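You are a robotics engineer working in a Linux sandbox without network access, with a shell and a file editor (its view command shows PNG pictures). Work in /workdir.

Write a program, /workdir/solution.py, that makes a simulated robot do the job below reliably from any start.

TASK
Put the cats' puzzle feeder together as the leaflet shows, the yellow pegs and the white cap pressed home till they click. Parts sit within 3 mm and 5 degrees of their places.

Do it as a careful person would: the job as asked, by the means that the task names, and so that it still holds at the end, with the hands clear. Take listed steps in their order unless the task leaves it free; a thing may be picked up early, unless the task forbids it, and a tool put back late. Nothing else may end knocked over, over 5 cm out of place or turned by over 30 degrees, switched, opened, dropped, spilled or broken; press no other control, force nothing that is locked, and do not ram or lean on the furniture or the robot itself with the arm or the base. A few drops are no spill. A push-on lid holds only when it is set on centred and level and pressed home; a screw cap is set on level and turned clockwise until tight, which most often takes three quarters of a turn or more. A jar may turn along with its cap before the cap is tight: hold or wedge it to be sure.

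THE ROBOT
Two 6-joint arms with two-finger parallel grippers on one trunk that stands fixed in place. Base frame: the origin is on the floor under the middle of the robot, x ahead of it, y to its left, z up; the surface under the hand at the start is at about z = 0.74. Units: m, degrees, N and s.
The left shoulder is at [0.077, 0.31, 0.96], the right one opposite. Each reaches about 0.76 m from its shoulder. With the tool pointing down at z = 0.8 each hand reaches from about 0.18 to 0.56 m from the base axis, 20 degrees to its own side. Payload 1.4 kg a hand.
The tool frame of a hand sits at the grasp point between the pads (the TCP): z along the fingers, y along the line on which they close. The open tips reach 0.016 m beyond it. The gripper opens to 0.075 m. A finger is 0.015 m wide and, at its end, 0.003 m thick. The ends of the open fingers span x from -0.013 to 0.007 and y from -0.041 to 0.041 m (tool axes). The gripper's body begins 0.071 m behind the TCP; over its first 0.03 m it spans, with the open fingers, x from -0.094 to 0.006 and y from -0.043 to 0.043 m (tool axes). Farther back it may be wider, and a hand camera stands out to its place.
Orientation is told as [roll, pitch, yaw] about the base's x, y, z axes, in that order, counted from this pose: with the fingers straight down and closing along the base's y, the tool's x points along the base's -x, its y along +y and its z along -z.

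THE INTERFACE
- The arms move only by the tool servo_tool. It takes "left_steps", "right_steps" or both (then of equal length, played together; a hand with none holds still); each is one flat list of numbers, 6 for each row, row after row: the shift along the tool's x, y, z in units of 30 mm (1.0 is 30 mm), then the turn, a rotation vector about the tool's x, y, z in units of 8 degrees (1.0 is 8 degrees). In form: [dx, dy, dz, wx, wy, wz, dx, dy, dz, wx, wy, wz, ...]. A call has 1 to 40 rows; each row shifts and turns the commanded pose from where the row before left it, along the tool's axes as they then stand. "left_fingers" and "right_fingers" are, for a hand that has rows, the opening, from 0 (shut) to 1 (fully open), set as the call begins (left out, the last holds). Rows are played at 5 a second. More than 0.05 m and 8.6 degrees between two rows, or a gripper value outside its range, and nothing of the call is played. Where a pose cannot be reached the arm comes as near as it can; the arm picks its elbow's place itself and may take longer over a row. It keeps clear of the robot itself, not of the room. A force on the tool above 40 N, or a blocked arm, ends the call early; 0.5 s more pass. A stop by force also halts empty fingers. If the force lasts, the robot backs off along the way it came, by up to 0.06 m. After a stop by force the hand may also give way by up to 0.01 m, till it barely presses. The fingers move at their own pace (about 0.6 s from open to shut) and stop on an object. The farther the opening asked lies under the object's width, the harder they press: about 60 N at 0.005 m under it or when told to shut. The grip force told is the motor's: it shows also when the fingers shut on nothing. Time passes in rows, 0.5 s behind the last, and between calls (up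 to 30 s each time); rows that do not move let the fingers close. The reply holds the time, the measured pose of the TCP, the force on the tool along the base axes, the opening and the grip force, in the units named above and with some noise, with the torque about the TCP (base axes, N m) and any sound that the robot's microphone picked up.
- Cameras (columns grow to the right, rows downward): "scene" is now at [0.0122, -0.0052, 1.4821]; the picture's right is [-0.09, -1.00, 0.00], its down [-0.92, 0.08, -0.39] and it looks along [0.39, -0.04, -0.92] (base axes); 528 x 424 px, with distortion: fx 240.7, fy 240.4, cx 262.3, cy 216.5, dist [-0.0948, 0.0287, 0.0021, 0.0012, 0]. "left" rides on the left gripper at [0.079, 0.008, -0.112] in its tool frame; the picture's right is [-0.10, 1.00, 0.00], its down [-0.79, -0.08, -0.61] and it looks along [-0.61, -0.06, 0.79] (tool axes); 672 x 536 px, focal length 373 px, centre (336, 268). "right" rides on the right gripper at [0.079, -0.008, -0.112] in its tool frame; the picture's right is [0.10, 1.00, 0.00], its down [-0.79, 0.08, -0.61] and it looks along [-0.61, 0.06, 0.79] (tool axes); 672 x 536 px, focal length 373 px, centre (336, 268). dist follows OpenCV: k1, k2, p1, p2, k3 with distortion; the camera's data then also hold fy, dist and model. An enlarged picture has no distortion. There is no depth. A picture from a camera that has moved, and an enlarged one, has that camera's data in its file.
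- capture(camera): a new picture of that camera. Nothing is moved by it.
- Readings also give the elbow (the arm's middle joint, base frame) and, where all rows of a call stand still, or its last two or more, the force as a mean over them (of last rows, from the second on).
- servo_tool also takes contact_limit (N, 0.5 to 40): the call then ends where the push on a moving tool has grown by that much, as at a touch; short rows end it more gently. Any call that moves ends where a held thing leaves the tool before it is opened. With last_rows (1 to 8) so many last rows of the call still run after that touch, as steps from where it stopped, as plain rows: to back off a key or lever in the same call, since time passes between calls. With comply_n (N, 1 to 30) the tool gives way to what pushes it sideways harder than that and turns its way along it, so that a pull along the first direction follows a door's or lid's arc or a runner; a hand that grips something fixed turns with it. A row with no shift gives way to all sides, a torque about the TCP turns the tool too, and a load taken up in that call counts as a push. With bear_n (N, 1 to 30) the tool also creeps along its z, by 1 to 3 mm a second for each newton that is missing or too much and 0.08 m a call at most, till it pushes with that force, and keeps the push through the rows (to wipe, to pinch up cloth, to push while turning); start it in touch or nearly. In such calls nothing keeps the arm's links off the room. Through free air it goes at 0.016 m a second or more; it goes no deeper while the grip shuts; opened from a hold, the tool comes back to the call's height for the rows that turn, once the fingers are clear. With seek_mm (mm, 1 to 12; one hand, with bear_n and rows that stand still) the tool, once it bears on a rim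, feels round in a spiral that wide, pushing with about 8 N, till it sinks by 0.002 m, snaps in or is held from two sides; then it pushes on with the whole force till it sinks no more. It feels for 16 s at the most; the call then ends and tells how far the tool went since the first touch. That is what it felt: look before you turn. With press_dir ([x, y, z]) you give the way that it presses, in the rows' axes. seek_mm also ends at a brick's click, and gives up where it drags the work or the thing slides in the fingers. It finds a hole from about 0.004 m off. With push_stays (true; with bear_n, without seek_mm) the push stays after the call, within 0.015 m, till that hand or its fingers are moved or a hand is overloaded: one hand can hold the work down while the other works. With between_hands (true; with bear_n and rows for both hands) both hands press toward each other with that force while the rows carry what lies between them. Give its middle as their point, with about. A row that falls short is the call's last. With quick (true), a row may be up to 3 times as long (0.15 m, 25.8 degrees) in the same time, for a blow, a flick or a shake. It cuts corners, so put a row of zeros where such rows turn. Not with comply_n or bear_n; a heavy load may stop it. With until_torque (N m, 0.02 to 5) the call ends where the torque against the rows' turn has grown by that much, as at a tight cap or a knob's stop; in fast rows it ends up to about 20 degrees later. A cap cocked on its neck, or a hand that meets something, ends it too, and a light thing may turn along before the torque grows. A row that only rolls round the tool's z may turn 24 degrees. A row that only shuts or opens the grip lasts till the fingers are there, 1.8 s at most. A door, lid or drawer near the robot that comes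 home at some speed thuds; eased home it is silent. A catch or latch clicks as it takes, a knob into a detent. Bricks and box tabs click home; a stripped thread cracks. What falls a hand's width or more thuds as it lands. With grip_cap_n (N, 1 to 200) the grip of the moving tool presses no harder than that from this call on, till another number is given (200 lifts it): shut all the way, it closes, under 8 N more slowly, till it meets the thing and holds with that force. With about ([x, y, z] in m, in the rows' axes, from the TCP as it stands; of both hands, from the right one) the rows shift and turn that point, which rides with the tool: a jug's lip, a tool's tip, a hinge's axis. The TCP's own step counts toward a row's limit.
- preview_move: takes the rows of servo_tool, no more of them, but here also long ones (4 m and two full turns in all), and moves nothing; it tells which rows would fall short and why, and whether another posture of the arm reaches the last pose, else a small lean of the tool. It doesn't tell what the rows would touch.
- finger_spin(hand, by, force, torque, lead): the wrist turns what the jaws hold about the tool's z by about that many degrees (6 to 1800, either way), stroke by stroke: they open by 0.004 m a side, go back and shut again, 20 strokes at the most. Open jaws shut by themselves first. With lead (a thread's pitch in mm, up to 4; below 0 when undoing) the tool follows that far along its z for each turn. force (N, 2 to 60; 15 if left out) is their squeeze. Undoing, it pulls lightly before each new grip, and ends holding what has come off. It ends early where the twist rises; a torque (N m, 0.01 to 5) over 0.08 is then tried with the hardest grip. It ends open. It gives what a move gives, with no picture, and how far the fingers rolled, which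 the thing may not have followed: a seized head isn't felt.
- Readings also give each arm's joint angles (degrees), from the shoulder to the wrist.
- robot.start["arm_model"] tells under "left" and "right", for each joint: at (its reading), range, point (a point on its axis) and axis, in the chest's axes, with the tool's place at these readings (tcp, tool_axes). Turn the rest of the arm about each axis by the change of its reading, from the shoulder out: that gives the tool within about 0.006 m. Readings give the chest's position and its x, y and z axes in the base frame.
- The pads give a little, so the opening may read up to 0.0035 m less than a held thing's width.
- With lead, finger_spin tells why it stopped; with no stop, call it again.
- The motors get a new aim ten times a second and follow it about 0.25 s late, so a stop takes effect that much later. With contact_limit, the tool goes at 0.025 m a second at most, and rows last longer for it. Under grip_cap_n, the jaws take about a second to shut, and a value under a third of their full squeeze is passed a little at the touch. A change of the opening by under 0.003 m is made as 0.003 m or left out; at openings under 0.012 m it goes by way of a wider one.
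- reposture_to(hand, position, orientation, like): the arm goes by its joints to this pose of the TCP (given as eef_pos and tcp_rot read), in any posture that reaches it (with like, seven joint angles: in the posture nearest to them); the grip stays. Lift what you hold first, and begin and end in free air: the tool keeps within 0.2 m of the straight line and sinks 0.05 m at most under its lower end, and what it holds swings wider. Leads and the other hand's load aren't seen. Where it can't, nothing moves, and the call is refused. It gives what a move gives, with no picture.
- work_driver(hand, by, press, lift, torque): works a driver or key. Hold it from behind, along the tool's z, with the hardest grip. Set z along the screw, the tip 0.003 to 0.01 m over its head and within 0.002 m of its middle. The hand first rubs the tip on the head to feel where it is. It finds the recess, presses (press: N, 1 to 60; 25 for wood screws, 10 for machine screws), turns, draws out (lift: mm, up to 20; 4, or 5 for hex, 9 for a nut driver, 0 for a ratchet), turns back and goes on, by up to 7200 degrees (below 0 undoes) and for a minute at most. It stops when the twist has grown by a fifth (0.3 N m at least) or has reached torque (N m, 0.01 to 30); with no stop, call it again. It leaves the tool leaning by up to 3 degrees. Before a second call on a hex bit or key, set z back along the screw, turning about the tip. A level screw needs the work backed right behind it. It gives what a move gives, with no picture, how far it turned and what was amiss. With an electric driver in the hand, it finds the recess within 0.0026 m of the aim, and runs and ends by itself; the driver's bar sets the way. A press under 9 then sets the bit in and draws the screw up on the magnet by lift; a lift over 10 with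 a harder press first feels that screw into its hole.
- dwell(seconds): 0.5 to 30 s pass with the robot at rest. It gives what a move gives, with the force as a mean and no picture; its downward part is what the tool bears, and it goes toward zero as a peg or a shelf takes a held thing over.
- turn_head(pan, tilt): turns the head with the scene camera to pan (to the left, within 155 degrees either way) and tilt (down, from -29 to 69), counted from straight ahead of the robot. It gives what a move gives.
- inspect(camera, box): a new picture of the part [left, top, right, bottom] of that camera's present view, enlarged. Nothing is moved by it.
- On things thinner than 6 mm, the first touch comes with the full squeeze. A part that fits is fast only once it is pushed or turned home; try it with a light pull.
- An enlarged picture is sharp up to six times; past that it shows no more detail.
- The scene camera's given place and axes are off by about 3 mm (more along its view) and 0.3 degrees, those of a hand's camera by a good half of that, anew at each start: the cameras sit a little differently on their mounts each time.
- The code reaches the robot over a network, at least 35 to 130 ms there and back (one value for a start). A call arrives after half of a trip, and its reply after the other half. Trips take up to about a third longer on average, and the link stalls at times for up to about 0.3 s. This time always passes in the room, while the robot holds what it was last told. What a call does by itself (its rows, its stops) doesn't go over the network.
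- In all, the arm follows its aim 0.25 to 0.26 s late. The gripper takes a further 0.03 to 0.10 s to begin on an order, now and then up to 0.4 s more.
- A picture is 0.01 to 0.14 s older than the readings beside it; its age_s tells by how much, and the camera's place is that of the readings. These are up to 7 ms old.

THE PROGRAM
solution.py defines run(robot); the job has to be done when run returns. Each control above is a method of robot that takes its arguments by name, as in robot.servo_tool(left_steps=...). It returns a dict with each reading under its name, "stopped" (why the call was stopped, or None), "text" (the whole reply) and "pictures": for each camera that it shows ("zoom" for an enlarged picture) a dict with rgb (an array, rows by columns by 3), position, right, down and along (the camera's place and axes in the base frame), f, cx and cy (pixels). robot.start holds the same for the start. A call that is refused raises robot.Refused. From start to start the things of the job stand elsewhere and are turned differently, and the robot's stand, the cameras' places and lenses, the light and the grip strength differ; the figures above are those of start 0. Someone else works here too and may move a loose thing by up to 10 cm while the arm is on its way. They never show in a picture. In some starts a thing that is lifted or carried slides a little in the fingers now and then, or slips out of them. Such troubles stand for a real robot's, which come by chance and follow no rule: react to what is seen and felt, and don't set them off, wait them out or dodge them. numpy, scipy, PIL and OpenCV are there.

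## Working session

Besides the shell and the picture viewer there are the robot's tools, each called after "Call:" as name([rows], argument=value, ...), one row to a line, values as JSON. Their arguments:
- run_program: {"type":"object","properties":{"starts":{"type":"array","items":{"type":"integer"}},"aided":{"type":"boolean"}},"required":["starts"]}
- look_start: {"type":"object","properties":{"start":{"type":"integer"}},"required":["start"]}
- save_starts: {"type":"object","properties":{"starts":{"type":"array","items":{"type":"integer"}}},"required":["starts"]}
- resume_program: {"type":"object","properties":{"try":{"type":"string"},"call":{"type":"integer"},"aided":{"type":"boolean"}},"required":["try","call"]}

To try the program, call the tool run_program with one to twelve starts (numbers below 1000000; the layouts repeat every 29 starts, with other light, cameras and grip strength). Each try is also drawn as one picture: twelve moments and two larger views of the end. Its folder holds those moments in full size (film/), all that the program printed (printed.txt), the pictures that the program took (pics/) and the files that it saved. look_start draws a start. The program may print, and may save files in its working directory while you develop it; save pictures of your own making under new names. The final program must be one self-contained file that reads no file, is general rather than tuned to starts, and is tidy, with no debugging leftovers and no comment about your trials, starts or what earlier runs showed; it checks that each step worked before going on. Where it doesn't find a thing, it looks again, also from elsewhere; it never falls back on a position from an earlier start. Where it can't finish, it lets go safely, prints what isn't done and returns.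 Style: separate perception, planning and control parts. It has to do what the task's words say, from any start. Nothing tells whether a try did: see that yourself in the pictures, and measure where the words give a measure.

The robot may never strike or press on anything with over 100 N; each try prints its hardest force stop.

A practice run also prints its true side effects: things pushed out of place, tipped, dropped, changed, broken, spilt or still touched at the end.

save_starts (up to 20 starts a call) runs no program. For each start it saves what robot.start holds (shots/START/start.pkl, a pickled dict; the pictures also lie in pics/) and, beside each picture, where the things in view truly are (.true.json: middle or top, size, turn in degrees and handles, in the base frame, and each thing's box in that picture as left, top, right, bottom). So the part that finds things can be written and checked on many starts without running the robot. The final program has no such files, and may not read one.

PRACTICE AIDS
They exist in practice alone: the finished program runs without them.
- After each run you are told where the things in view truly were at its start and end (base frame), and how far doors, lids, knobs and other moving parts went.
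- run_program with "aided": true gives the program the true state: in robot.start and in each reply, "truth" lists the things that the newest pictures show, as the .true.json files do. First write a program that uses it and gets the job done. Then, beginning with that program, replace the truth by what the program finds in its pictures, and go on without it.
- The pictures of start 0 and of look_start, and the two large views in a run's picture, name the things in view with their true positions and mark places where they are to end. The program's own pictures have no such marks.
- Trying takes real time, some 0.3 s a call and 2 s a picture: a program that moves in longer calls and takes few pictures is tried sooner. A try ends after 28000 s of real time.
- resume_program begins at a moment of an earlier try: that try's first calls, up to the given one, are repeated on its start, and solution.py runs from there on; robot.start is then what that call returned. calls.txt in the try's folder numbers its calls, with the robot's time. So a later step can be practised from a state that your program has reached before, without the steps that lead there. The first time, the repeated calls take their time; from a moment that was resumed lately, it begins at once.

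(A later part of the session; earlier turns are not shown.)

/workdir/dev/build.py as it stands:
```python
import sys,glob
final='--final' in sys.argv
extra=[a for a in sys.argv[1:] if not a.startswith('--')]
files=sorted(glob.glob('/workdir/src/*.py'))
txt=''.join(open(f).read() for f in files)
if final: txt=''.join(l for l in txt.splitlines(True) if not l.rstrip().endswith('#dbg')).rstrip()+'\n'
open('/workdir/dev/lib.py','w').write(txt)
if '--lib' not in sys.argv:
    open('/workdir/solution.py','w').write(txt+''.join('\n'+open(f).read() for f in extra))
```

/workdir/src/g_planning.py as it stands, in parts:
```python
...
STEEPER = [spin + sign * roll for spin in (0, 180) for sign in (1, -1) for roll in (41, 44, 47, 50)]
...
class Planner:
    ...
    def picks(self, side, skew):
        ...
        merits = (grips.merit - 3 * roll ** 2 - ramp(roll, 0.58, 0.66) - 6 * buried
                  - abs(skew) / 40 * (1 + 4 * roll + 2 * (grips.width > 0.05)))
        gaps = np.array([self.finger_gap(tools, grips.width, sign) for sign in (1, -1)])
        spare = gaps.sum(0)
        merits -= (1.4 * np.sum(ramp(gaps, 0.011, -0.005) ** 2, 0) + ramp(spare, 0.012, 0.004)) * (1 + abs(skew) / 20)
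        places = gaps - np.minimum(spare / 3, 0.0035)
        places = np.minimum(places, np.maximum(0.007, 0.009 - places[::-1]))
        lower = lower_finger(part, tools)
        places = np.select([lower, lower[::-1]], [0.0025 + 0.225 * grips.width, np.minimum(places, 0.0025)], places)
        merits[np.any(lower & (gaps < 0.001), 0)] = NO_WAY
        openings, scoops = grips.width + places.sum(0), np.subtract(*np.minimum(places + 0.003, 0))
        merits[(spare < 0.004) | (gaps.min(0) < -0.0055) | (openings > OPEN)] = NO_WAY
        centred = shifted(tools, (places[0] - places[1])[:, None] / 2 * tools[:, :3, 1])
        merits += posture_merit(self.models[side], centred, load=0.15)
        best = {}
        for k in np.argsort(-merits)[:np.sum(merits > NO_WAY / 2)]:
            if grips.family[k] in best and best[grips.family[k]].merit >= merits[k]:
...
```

Call:
run_program(starts=[2915,2944,2973,3002,3031,3060,3089,3118])

```text
start 2915: the program ran to its end; ended at 382 s after 285 calls; force stops 0; side effects: none; picture: runs/057_start2915/film.png
truly, at the start (base frame, m): puzzle board middle [0.501, -0.063, 0.773], turned -150.0 degrees; treat cup middle [0.478, 0.17, 0.764], turned 100.0 degrees; cup lid middle [0.326, 0.282, 0.754], turned 180.0 degrees; treat cup middle [0.525, 0.364, 0.758], turned 84.0 degrees; cup lid middle [0.589, 0.223, 0.76], turned -87.0 degrees; treat cup middle [0.628, 0.362, 0.758], turned -110.0 degrees; cup lid middle [0.566, 0.289, 0.76], turned 8.0 degrees; paw tunnel middle [0.678, -0.423, 0.777], turned -49.0 degrees; paddle spinner middle [0.576, -0.483, 0.76], turned 102.0 degrees; puzzle peg middle [0.407, -0.353, 0.747], turned 165.0 degrees; puzzle peg middle [0.482, -0.531, 0.753], turned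 13.0 degrees; puzzle peg middle [0.602, -0.39, 0.777], turned 2.0 degrees; puzzle peg middle [0.725, -0.501, 0.748], turned -17.0 degrees; axle cap middle [0.37, -0.471, 0.749], turned 133.0 degrees; spinner board middle [0.573, -0.443, 0.75], turned -88.0 degrees; cup board middle [0.58, 0.225, 0.743], turned -90.0 degrees
truly, at the end (base frame, m): puzzle board middle [0.386, -0.001, 0.773], turned 170.0 degrees; treat cup middle [0.478, 0.17, 0.764], turned 100.0 degrees; cup lid middle [0.326, 0.282, 0.754], turned 180.0 degrees; treat cup middle [0.525, 0.364, 0.758], turned 84.0 degrees; cup lid middle [0.589, 0.223, 0.76], turned -87.0 degrees; treat cup middle [0.628, 0.362, 0.758], turned -110.0 degrees; cup lid middle [0.566, 0.289, 0.76], turned 8.0 degrees; paw tunnel middle [0.493, 0.028, 0.784], turned 170.0 degrees; paddle spinner middle [0.576, -0.483, 0.76], turned 102.0 degrees; puzzle peg middle [0.407, -0.353, 0.747], turned 165.0 degrees; puzzle peg middle [0.482, -0.531, 0.753], turned 11.0 degrees; puzzle peg middle [0.602, -0.39, 0.777], turned 2.0 degrees; puzzle peg middle [0.418, 0.016, 0.783], turned -177.0 degrees; axle cap middle [0.37, -0.471, 0.749], turned 133.0 degrees
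Setback: the right arm was stopped: stopped in row 18 (right hand): the held thing left the tool; the commanded pose is now the measured one
Not seated: 3 x cup, 3 x lid, 3 x peg, 1 x spinner, 1 x cap

start 2944: the program ran to its end; ended at 417 s after 298 calls; force stops 0; side effects: none; picture: runs/057_start2944/film.png
truly, at the start (base frame, m): puzzle board middle [0.501, -0.063, 0.773], turned -150.0 degrees; treat cup middle [0.478, 0.17, 0.764], turned 100.0 degrees; cup lid middle [0.326, 0.282, 0.754], turned 180.0 degrees; treat cup middle [0.525, 0.364, 0.758], turned 84.0 degrees; cup lid middle [0.589, 0.223, 0.76], turned -87.0 degrees; treat cup middle [0.628, 0.362, 0.758], turned -110.0 degrees; cup lid middle [0.566, 0.289, 0.76], turned 8.0 degrees; paddle spinner middle [0.576, -0.483, 0.76], turned 102.0 degrees; puzzle peg middle [0.407, -0.353, 0.747], turned 165.0 degrees; puzzle peg middle [0.482, -0.531, 0.753], turned 13.0 degrees; axle cap middle [0.37, -0.471, 0.749], turned 133.0 degrees; spinner board middle [0.573, -0.443, 0.75], turned -88.0 degrees; cup board middle [0.58, 0.225, 0.743], turned -90.0 degrees
truly, at the end (base frame, m): puzzle board middle [0.387, -0.014, 0.773], turned 171.0 degrees; treat cup middle [0.478, 0.17, 0.764], turned 100.0 degrees; cup lid middle [0.326, 0.282, 0.754], turned 180.0 degrees; treat cup middle [0.525, 0.364, 0.758], turned 84.0 degrees; cup lid middle [0.589, 0.223, 0.76], turned -87.0 degrees; treat cup middle [0.628, 0.362, 0.758], turned -110.0 degrees; cup lid middle [0.566, 0.289, 0.76], turned 8.0 degrees; paw tunnel middle [0.492, 0.018, 0.784], turned -9.0 degrees; paddle spinner middle [0.576, -0.483, 0.76], turned 102.0 degrees; puzzle peg middle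 [0.407, -0.353, 0.747], turned 165.0 degrees; puzzle peg middle [0.482, -0.531, 0.753], turned 13.0 degrees; puzzle peg middle [0.602, -0.39, 0.777], turned 2.0 degrees; puzzle peg middle [0.417, 0.004, 0.783], turned 137.0 degrees; axle cap middle [0.37, -0.471, 0.749], turned 133.0 degrees
Setback: the right arm was stopped: stopped in row 15 (right hand): the held thing left the tool; the commanded pose is now the measured one
Not seated: 3 x cup, 3 x lid, 3 x peg, 1 x spinner, 1 x cap

start 2973: the program ran to its end; ended at 442 s after 305 calls; force stops 0; side effects: none; picture: runs/057_start2973/film.png
truly, at the start (base frame, m): puzzle board middle [0.501, -0.063, 0.773], turned -150.0 degrees; treat cup middle [0.478, 0.17, 0.764], turned 100.0 degrees; cup lid middle [0.326, 0.282, 0.754], turned 180.0 degrees; treat cup middle [0.525, 0.364, 0.758], turned 84.0 degrees; cup lid middle [0.589, 0.223, 0.76], turned -87.0 degrees; treat cup middle [0.628, 0.362, 0.758], turned -110.0 degrees; cup lid middle [0.566, 0.289, 0.76], turned 8.0 degrees; paw tunnel middle [0.678, -0.423, 0.777], turned -49.0 degrees; paddle spinner middle [0.576, -0.483, 0.76], turned 102.0 degrees; puzzle peg middle [0.407, -0.353, 0.747], turned 165.0 degrees; puzzle peg middle [0.482, -0.531, 0.753], turned 13.0 degrees; puzzle peg middle [0.602, -0.39, 0.777], turned 2.0 degrees; puzzle peg middle [0.725, -0.501, 0.748], turned -17.0 degrees; axle cap middle [0.37, -0.471, 0.749], turned 133.0 degrees; cup board middle [0.58, 0.225, 0.743], turned -90.0 degrees; spinner board middle [0.573, -0.443, 0.75], turned -88.0 degrees
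truly, at the end (base frame, m): puzzle board middle [0.388, -0.008, 0.773], turned 177.0 degrees; treat cup middle [0.478, 0.17, 0.764], turned 100.0 degrees; cup lid middle [0.326, 0.282, 0.754], turned 180.0 degrees; treat cup middle [0.525, 0.364, 0.758], turned 84.0 degrees; cup lid middle [0.589, 0.223, 0.76], turned -87.0 degrees; treat cup middle [0.628, 0.362, 0.758], turned -110.0 degrees; cup lid middle [0.566, 0.289, 0.76], turned 8.0 degrees; paw tunnel middle [0.49, 0.034, 0.784], turned 177.0 degrees; paddle spinner middle [0.576, -0.483, 0.76], turned 102.0 degrees; puzzle peg middle [0.407, -0.353, 0.747], turned 165.0 degrees; puzzle peg middle [0.482, -0.531, 0.753], turned 11.0 degrees; puzzle peg middle [0.602, -0.39, 0.777], turned 2.0 degrees; puzzle peg middle [0.416, 0.013, 0.783], turned -162.0 degrees; axle cap middle [0.37, -0.471, 0.749], turned 133.0 degrees
Setback: the right arm was stopped: stopped in row 20 (right hand): the held thing left the tool; the commanded pose is now the measured one
Not seated: 3 x cup, 3 x lid, 3 x peg, 1 x spinner, 1 x cap

start 3002: the program ran to its end; ended at 381 s after 289 calls; force stops 0; side effects: none; picture: runs/057_start3002/film.png
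truly, at the start (base frame, m): puzzle board middle [0.501, -0.063, 0.773], turned -150.0 degrees; treat cup middle [0.478, 0.17, 0.764], turned 100.0 degrees; cup lid middle [0.326, 0.282, 0.754], turned 180.0 degrees; treat cup middle [0.525, 0.364, 0.758], turned 84.0 degrees; cup lid middle [0.589, 0.223, 0.76], turned -87.0 degrees; treat cup middle [0.628, 0.362, 0.758], turned -110.0 degrees; cup lid middle [0.566, 0.289, 0.76], turned 8.0 degrees; paw tunnel middle [0.678, -0.423, 0.777], turned -49.0 degrees; paddle spinner middle [0.576, -0.483, 0.76], turned 102.0 degrees; puzzle peg middle [0.407, -0.353, 0.747], turned 165.0 degrees; puzzle peg middle [0.482, -0.531, 0.753], turned 13.0 degrees; puzzle peg middle [0.602, -0.39, 0.777], turned 2.0 degrees; puzzle peg middle [0.725, -0.501, 0.748], turned -17.0 degrees; axle cap middle [0.37, -0.471, 0.749], turned 133.0 degrees; cup board middle [0.58, 0.225, 0.743], turned -90.0 degrees; spinner board middle [0.573, -0.443, 0.75], turned -88.0 degrees
truly, at the end (base frame, m): puzzle board middle [0.384, -0.019, 0.773], turned -174.0 degrees; treat cup middle [0.478, 0.17, 0.764], turned 100.0 degrees; cup lid middle [0.326, 0.282, 0.754], turned 180.0 degrees; treat cup middle [0.525, 0.364, 0.758], turned 84.0 degrees; cup lid middle [0.589, 0.223, 0.76], turned -87.0 degrees; treat cup middle [0.628, 0.362, 0.758], turned -110.0 degrees; cup lid middle [0.566, 0.289, 0.76], turned 8.0 degrees; paw tunnel middle [0.478, 0.04, 0.784], turned 7.0 degrees; paddle spinner middle [0.576, -0.483, 0.76], turned 102.0 degrees; puzzle peg middle [0.407, -0.353, 0.747], turned 165.0 degrees; puzzle peg middle [0.482, -0.531, 0.753], turned 11.0 degrees; puzzle peg middle [0.602, -0.39, 0.777], turned 2.0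 degrees; puzzle peg middle [0.41, 0.006, 0.783], turned 140.0 degrees; axle cap middle [0.37, -0.471, 0.749], turned 133.0 degrees
Setback: the right arm was stopped: stopped in row 14 (right hand): the held thing left the tool; the commanded pose is now the measured one
Not seated: 3 x cup, 3 x lid, 3 x peg, 1 x spinner, 1 x cap

start 3031: the program ran to its end; ended at 411 s after 320 calls; force stops 0; side effects: none; picture: runs/057_start3031/film.png
truly, at the start (base frame, m): puzzle board middle [0.501, -0.063, 0.773], turned -150.0 degrees; treat cup middle [0.478, 0.17, 0.764], turned 100.0 degrees; cup lid middle [0.326, 0.282, 0.754], turned 180.0 degrees; treat cup middle [0.525, 0.364, 0.758], turned 84.0 degrees; cup lid middle [0.589, 0.223, 0.76], turned -87.0 degrees; treat cup middle [0.628, 0.362, 0.758], turned -110.0 degrees; cup lid middle [0.566, 0.289, 0.76], turned 8.0 degrees; paw tunnel middle [0.678, -0.423, 0.777], turned -49.0 degrees; paddle spinner middle [0.576, -0.483, 0.76], turned 102.0 degrees; puzzle peg middle [0.407, -0.353, 0.747], turned 165.0 degrees; puzzle peg middle [0.482, -0.531, 0.753], turned 13.0 degrees; puzzle peg middle [0.602, -0.39, 0.777], turned 2.0 degrees; puzzle peg middle [0.725, -0.501, 0.748], turned -17.0 degrees; axle cap middle [0.37, -0.471, 0.749], turned 133.0 degrees; spinner board middle [0.573, -0.443, 0.75], turned -88.0 degrees; cup board middle [0.58, 0.225, 0.743], turned -90.0 degrees
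truly, at the end (base frame, m): puzzle board middle [0.392, -0.012, 0.773], turned 176.0 degrees; treat cup middle [0.478, 0.17, 0.764], turned 100.0 degrees; cup lid middle [0.326, 0.282, 0.754], turned 180.0 degrees; treat cup middle [0.525, 0.364, 0.758], turned 84.0 degrees; cup lid middle [0.589, 0.223, 0.76], turned -87.0 degrees; treat cup middle [0.628, 0.362, 0.758], turned -110.0 degrees; cup lid middle [0.566, 0.289, 0.76], turned 8.0 degrees; paw tunnel middle [0.494, 0.028, 0.784], turned -4.0 degrees; paddle spinner middle [0.575, -0.483, 0.76], turned 102.0 degrees; puzzle peg middle [0.407, -0.353, 0.747], turned 165.0 degrees; puzzle peg middle [0.482, -0.531, 0.753], turned 11.0 degrees; puzzle peg middle [0.601, -0.39, 0.777], turned 2.0 degrees; puzzle peg middle [0.421, 0.008, 0.783], turned -46.0 degrees; axle cap middle [0.37, -0.471, 0.749], turned 133.0 degrees
Setback: the right arm was stopped: stopped in row 18 (right hand): the held thing left the tool; the commanded pose is now the measured one
Setback: the right fingers shut to 0.0000 m instead of 0.0090 m
Not seated: 3 x cup, 3 x lid, 3 x peg, 1 x spinner, 1 x cap

start 3060: the program ran to its end; ended at 354 s after 274 calls; force stops 0; side effects: none; picture: runs/057_start3060/film.png
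truly, at the start (base frame, m): puzzle board middle [0.501, -0.063, 0.773], turned -150.0 degrees; treat cup middle [0.478, 0.17, 0.764], turned 100.0 degrees; cup lid middle [0.326, 0.282, 0.754], turned 180.0 degrees; treat cup middle [0.525, 0.364, 0.758], turned 84.0 degrees; cup lid middle [0.589, 0.223, 0.76], turned -87.0 degrees; treat cup middle [0.628, 0.362, 0.758], turned -110.0 degrees; cup lid middle [0.566, 0.289, 0.76], turned 8.0 degrees; paddle spinner middle [0.576, -0.483, 0.76], turned 102.0 degrees; puzzle peg middle [0.407, -0.353, 0.747], turned 165.0 degrees; puzzle peg middle [0.482, -0.531, 0.753], turned 13.0 degrees; puzzle peg middle [0.725, -0.501, 0.748], turned -17.0 degrees; axle cap middle [0.37, -0.471, 0.749], turned 133.0 degrees; spinner board middle [0.573, -0.443, 0.75], turned -88.0 degrees
truly, at the end (base frame, m): puzzle board middle [0.38, -0.006, 0.773], turned 175.0 degrees; treat cup middle [0.478, 0.17, 0.764], turned 100.0 degrees; cup lid middle [0.326, 0.282, 0.754], turned 180.0 degrees; treat cup middle [0.525, 0.364, 0.758], turned 84.0 degrees; cup lid middle [0.589, 0.223, 0.76], turned -87.0 degrees; treat cup middle [0.628, 0.362, 0.758], turned -110.0 degrees; cup lid middle [0.566, 0.289, 0.76], turned 8.0 degrees; paw tunnel middle [0.483, 0.032, 0.784], turned 175.0 degrees; paddle spinner middle [0.576, -0.483, 0.76], turned 102.0 degrees; puzzle peg middle [0.407, -0.353, 0.747], turned 165.0 degrees; puzzle peg middle [0.482, -0.531, 0.753], turned 11.0 degrees; puzzle peg middle [0.602, -0.39, 0.777], turned 2.0 degrees; puzzle peg middle [0.41, 0.013, 0.783], turned -161.0 degrees; axle cap middle [0.37, -0.471, 0.749], turned 133.0 degrees
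Setback: the right arm was stopped: stopped in row 21 (right hand): the held thing left the tool; the commanded pose is now the measured one
Not seated: 3 x cup, 3 x lid, 3 x peg, 1 x spinner, 1 x cap

start 3089: the program ran to its end; ended at 312 s after 248 calls; force stops 0; side effects: none; picture: runs/057_start3089/film.png
truly, at the start (base frame, m): puzzle board middle [0.501, -0.063, 0.773], turned -150.0 degrees; treat cup middle [0.478, 0.17, 0.764], turned 100.0 degrees; cup lid middle [0.326, 0.282, 0.754], turned 180.0 degrees; treat cup middle [0.525, 0.364, 0.758], turned 84.0 degrees; cup lid middle [0.589, 0.223, 0.76], turned -87.0 degrees; treat cup middle [0.628, 0.362, 0.758], turned -110.0 degrees; cup lid middle [0.566, 0.289, 0.76], turned 8.0 degrees; paw tunnel middle [0.678, -0.423, 0.777], turned -49.0 degrees; paddle spinner middle [0.576, -0.483, 0.76], turned 102.0 degrees; puzzle peg middle [0.407, -0.353, 0.747], turned 165.0 degrees; puzzle peg middle [0.482, -0.531, 0.753], turned 13.0 degrees; puzzle peg middle [0.602, -0.39, 0.777], turned 2.0 degrees; puzzle peg middle [0.725, -0.501, 0.748], turned -17.0 degrees; axle cap middle [0.37, -0.471, 0.749], turned 133.0 degrees; spinner board middle [0.573, -0.443, 0.75], turned -88.0 degrees; cup board middle [0.58, 0.225, 0.743], turned -90.0 degrees
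truly, at the end (base frame, m): puzzle board middle [0.386, -0.015, 0.773], turned -178.0 degrees; treat cup middle [0.478, 0.17, 0.764], turned 100.0 degrees; cup lid middle [0.326, 0.282, 0.754], turned 180.0 degrees; treat cup middle [0.525, 0.364, 0.758], turned 84.0 degrees; cup lid middle [0.589, 0.223, 0.76], turned -87.0 degrees; treat cup middle [0.628, 0.362, 0.758], turned -110.0 degrees; cup lid middle [0.566, 0.289, 0.76], turned 8.0 degrees; paw tunnel middle [0.484, 0.037, 0.784], turned -178.0 degrees; paddle spinner middle [0.576, -0.483, 0.76], turned 102.0 degrees; puzzle peg middle [0.407, -0.353, 0.747], turned 165.0 degrees; puzzle peg middle [0.482, -0.531, 0.753], turned 11.0 degrees; puzzle peg middle [0.602, -0.39, 0.777], turned 2.0 degrees; puzzle peg middle [0.413, 0.008, 0.783], turned 47.0 degrees; axle cap middle [0.37, -0.471, 0.749], turned 133.0 degrees
Setback: the right arm was stopped: stopped in row 21 (right hand): the held thing left the tool; the commanded pose is now the measured one
Not seated: 3 x cup, 3 x lid, 3 x peg, 1 x spinner, 1 x cap

start 3118: the program ran to its end; ended at 318 s after 247 calls; force stops 0; side effects: none; picture: runs/057_start3118/film.png
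truly, at the start (base frame, m): puzzle board middle [0.501, -0.063, 0.773], turned -150.0 degrees; treat cup middle [0.478, 0.17, 0.764], turned 100.0 degrees; cup lid middle [0.326, 0.282, 0.754], turned 180.0 degrees; treat cup middle [0.525, 0.364, 0.758], turned 84.0 degrees; cup lid middle [0.589, 0.223, 0.76], turned -87.0 degrees; treat cup middle [0.628, 0.362, 0.758], turned -110.0 degrees; cup lid middle [0.566, 0.289, 0.76], turned 8.0 degrees; paw tunnel middle [0.678, -0.423, 0.777], turned -49.0 degrees; paddle spinner middle [0.576, -0.483, 0.76], turned 102.0 degrees; puzzle peg middle [0.407, -0.353, 0.747], turned 165.0 degrees; puzzle peg middle [0.482, -0.531, 0.753], turned 13.0 degrees; puzzle peg middle [0.602, -0.39, 0.777], turned 2.0 degrees; puzzle peg middle [0.725, -0.501, 0.748], turned -17.0 degrees; axle cap middle [0.37, -0.471, 0.749], turned 133.0 degrees; spinner board middle [0.573, -0.443, 0.75], turned -88.0 degrees; cup board middle [0.58, 0.225, 0.743], turned -90.0 degrees
truly, at the end (base frame, m): puzzle board middle [0.381, -0.016, 0.773], turned 179.0 degrees; treat cup middle [0.478, 0.17, 0.764], turned 100.0 degrees; cup lid middle [0.326, 0.282, 0.754], turned 180.0 degrees; treat cup middle [0.525, 0.364, 0.758], turned 84.0 degrees; cup lid middle [0.589, 0.223, 0.76], turned -87.0 degrees; treat cup middle [0.628, 0.362, 0.758], turned -110.0 degrees; cup lid middle [0.566, 0.289, 0.76], turned 8.0 degrees; paw tunnel middle [0.482, 0.03, 0.784], turned -1.0 degrees; paddle spinner middle [0.576, -0.483, 0.76], turned 102.0 degrees; puzzle peg middle [0.407, -0.353, 0.747], turned 165.0 degrees; puzzle peg middle [0.483, -0.531, 0.753], turned 11.0 degrees; puzzle peg middle [0.601, -0.39, 0.777], turned 2.0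 degrees; puzzle peg middle [0.409, 0.006, 0.783], turned 135.0 degrees; axle cap middle [0.37, -0.471, 0.749], turned 133.0 degrees
Setback: the right arm was stopped: stopped in row 17 (right hand): the held thing left the tool; the commanded pose is now the measured one
Not seated: 3 x cup, 3 x lid, 3 x peg, 1 x spinner, 1 x cap
```

```bash
cd /workdir; for d in runs/057_*; do echo == $d; grep -A16 "PICK peg" $d/log.txt | grep -E "PICK|near|down|slow|SETBACK|held peg|part peg" | cut -c1-150 | head -9; done
```

```text
== runs/057_start2915
217 PICK peg [725.4 -502.9 747.5] t 90.36 merit -5.14 right r0.69 tilt48 spin-92 lean-12 m15 el52 (0, 0, -27, 0, 9, 0, 14, 100, 2) w9+7 scoop0
221   part peg [1.2 -3.4 -4.7] turn 0.81 score 0.94
225   near [-6.3 -0.2 22.7]
226   near [-4.9 -1.4 2.3]
227   down [-0.9 -2.5 1.1]
228   slow 7.80 [0.4 -1.7 -0.1]
233   held peg [0.1 0.3 -0.4 | -0.0 -0.1 -0.5] score 0.73
239   held peg [-0.0 0.0 0.1 | -0.0 0.2 0.0] score 0.75
241   part peg [-0.6 -0.7 -3.8] turn 0.68 score 0.93
== runs/057_start2944
234 PICK peg [725.3 -501.8 747.5] t 90.32 merit -5.08 right r0.69 tilt48 spin-92 lean-12 m15 el52 (0, 0, -27, 0, 9, 0, 14, 100, 2) w9+7 scoop0
238   part peg [2.8 -3.4 -5.2] turn 2.02 score 0.89
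242   near [-4.3 3.5 9.5]
243   near [-1.8 2.1 4.6]
244   down [2.1 -0.0 2.1]
245   slow 7.30 [2.9 1.0 1.6]
250   held peg [2.5 0.2 0.7 | -0.0 -5.0 -0.4] score 0.67
256   held peg [0.1 -0.1 0.1 | -0.0 -0.2 0.5] score 0.71
259   part peg [-0.5 -3.4 2.5] turn 1.51 score 0.92
== runs/057_start2973
222 PICK peg [725.7 -504.3 747.4] t 90.40 merit -4.65 right r0.69 tilt45 spin-92 lean-11 m12 el45 (0, 0, -27, 0, 9, 0, 14, 100, 14) w9+7 scoop0
226   part peg [5.4 -4.2 -6.3] turn 3.66 score 0.84
230   near [-8.5 -1.3 15.0]
231   near [-4.3 0.9 4.9]
232   down [-0.1 0.0 3.9]
233   slow 7.80 [1.3 -0.3 2.2]
238   held peg [-1.2 -0.1 -0.9 | 0.0 -2.2 0.2] score 0.73
244   held peg [0.2 0.4 -0.1 | -0.0 0.5 -0.9] score 0.71
247   part peg [1.0 -1.1 -3.7] turn 0.77 score 0.93
== runs/057_start3002
223 PICK peg [726.4 -496.7 747.3] t 90.48 merit -4.36 right r0.69 tilt47 spin-96 lean-24 m10 el42 (0, 0, -27, 0, 9, 0, 14, 110, 14) w9+7 scoop0
227   part peg [3.7 -4.8 -4.0] turn 1.44 score 0.92
231   near [-1.8 3.4 18.4]
232   near [-3.5 2.0 1.9]
233   down [0.6 1.4 -0.2]
234   slow 8.00 [1.9 0.5 -2.7]
239   held peg [2.1 0.1 0.9 | 0.0 -1.9 -0.0] score 0.71
245   held peg [-0.1 0.0 -0.1 | 0.0 -0.3 -0.0] score 0.71
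248   part peg [-1.0 -3.3 2.2] turn 1.01 score 0.87
== runs/057_start3031
221 PICK peg [726.0 -503.8 747.4] t 90.38 merit -4.83 right r0.69 tilt45 spin-92 lean-12 m12 el45 (0, 0, -27, 0, 9, 0, 14, 100, 14) w9+7 scoop0
225   part peg [3.8 -4.3 -3.9] turn 1.48 score 0.92
230   near [-8.0 0.1 19.8]
231   near [-5.1 -0.1 5.2]
232   down [-1.8 -0.4 0.0]
233   slow 0.00 [-1.9 0.0 -5.9]
234 SETBACK the right fingers shut to 0.0000 m instead of 0.0090 m
246 PICK peg [739.1 -509.0 747.6] t 90.21 merit -5.56 right r0.70 tilt50 spin82 lean12 m9 el40 (0, 0, -27, 0, 9, 0, 14, -70, 2) w9+7 scoop0
249   part peg [4.6 2.3 -3.2] turn 2.66 score 0.98
== runs/057_start3060
202 PICK peg [727.2 -504.3 747.7] t 90.42 merit -4.59 right r0.69 tilt45 spin-92 lean-12 m11 el44 (0, 0, -27, 0, 9, 0, 14, 100, 14) w9+7 scoop0
206   part peg [3.7 -2.7 -5.3] turn 1.56 score 0.93
210   near [-4.5 -1.8 20.5]
211   near [-4.8 -0.2 4.8]
212   down [-1.1 -1.4 4.0]
213   slow 8.30 [0.2 -1.4 1.9]
218   held peg [-1.9 -0.0 -1.3 | 0.0 0.3 0.1] score 0.75
224   held peg [0.0 0.1 -0.2 | -0.0 -0.2 -0.1] score 0.75
227   part peg [0.4 -0.4 -2.1] turn 0.69 score 0.91
== runs/057_start3089
182 PICK peg [726.4 -508.5 747.4] t 90.44 merit -4.68 right r0.69 tilt45 spin-92 lean-11 m11 el44 (0, 0, -27, 0, 9, 0, 14, 100, 14) w9+7 scoop0
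186   part peg [2.5 -1.5 -4.2] turn 1.29 score 0.92
190   near [-6.2 -2.0 13.6]
191   near [-3.5 0.6 4.9]
192   down [0.1 -0.5 2.5]
193   slow 8.10 [1.6 -0.2 -0.4]
199   held peg [-1.6 0.0 -1.0 | -0.0 1.0 -0.0] score 0.75
205   held peg [-0.1 0.0 0.0 | 0.0 -0.1 0.0] score 0.75
208   part peg [1.0 -3.7 2.8] turn 1.08 score 0.95
== runs/057_start3118
181 PICK peg [723.4 -500.7 747.7] t 90.41 merit -4.40 right r0.68 tilt50 spin-95 lean-25 m14 el51 (0, 0, -27, 0, 9, 0, 14, 110, 2) w9+7 scoop0
185   part peg [4.7 -2.6 -4.8] turn 0.77 score 0.92
189   near [-8.4 -0.2 18.1]
190   near [-4.4 1.3 3.6]
191   down [-0.8 0.7 0.4]
192   slow 8.10 [0.7 0.1 -2.4]
197   held peg [0.8 0.3 -0.2 | -0.1 -2.1 -0.7] score 0.71
203   held peg [-0.1 0.0 -0.1 | 0.0 -0.4 0.0] score 0.71
206   part peg [-0.7 -5.3 1.1] turn 0.75 score 0.94
```

```bash
cd /workdir && sed -i 's/0.0025 + 0.225 \* grips.width/0.0013 + 0.3 * grips.width/' src/g_planning.py && python3 dev/build.py dev/dbg.py && cp -r src src_bak_058 && awk 'length>120' src/*.py | grep -v "#dbg"
```

```text
(no output)
```

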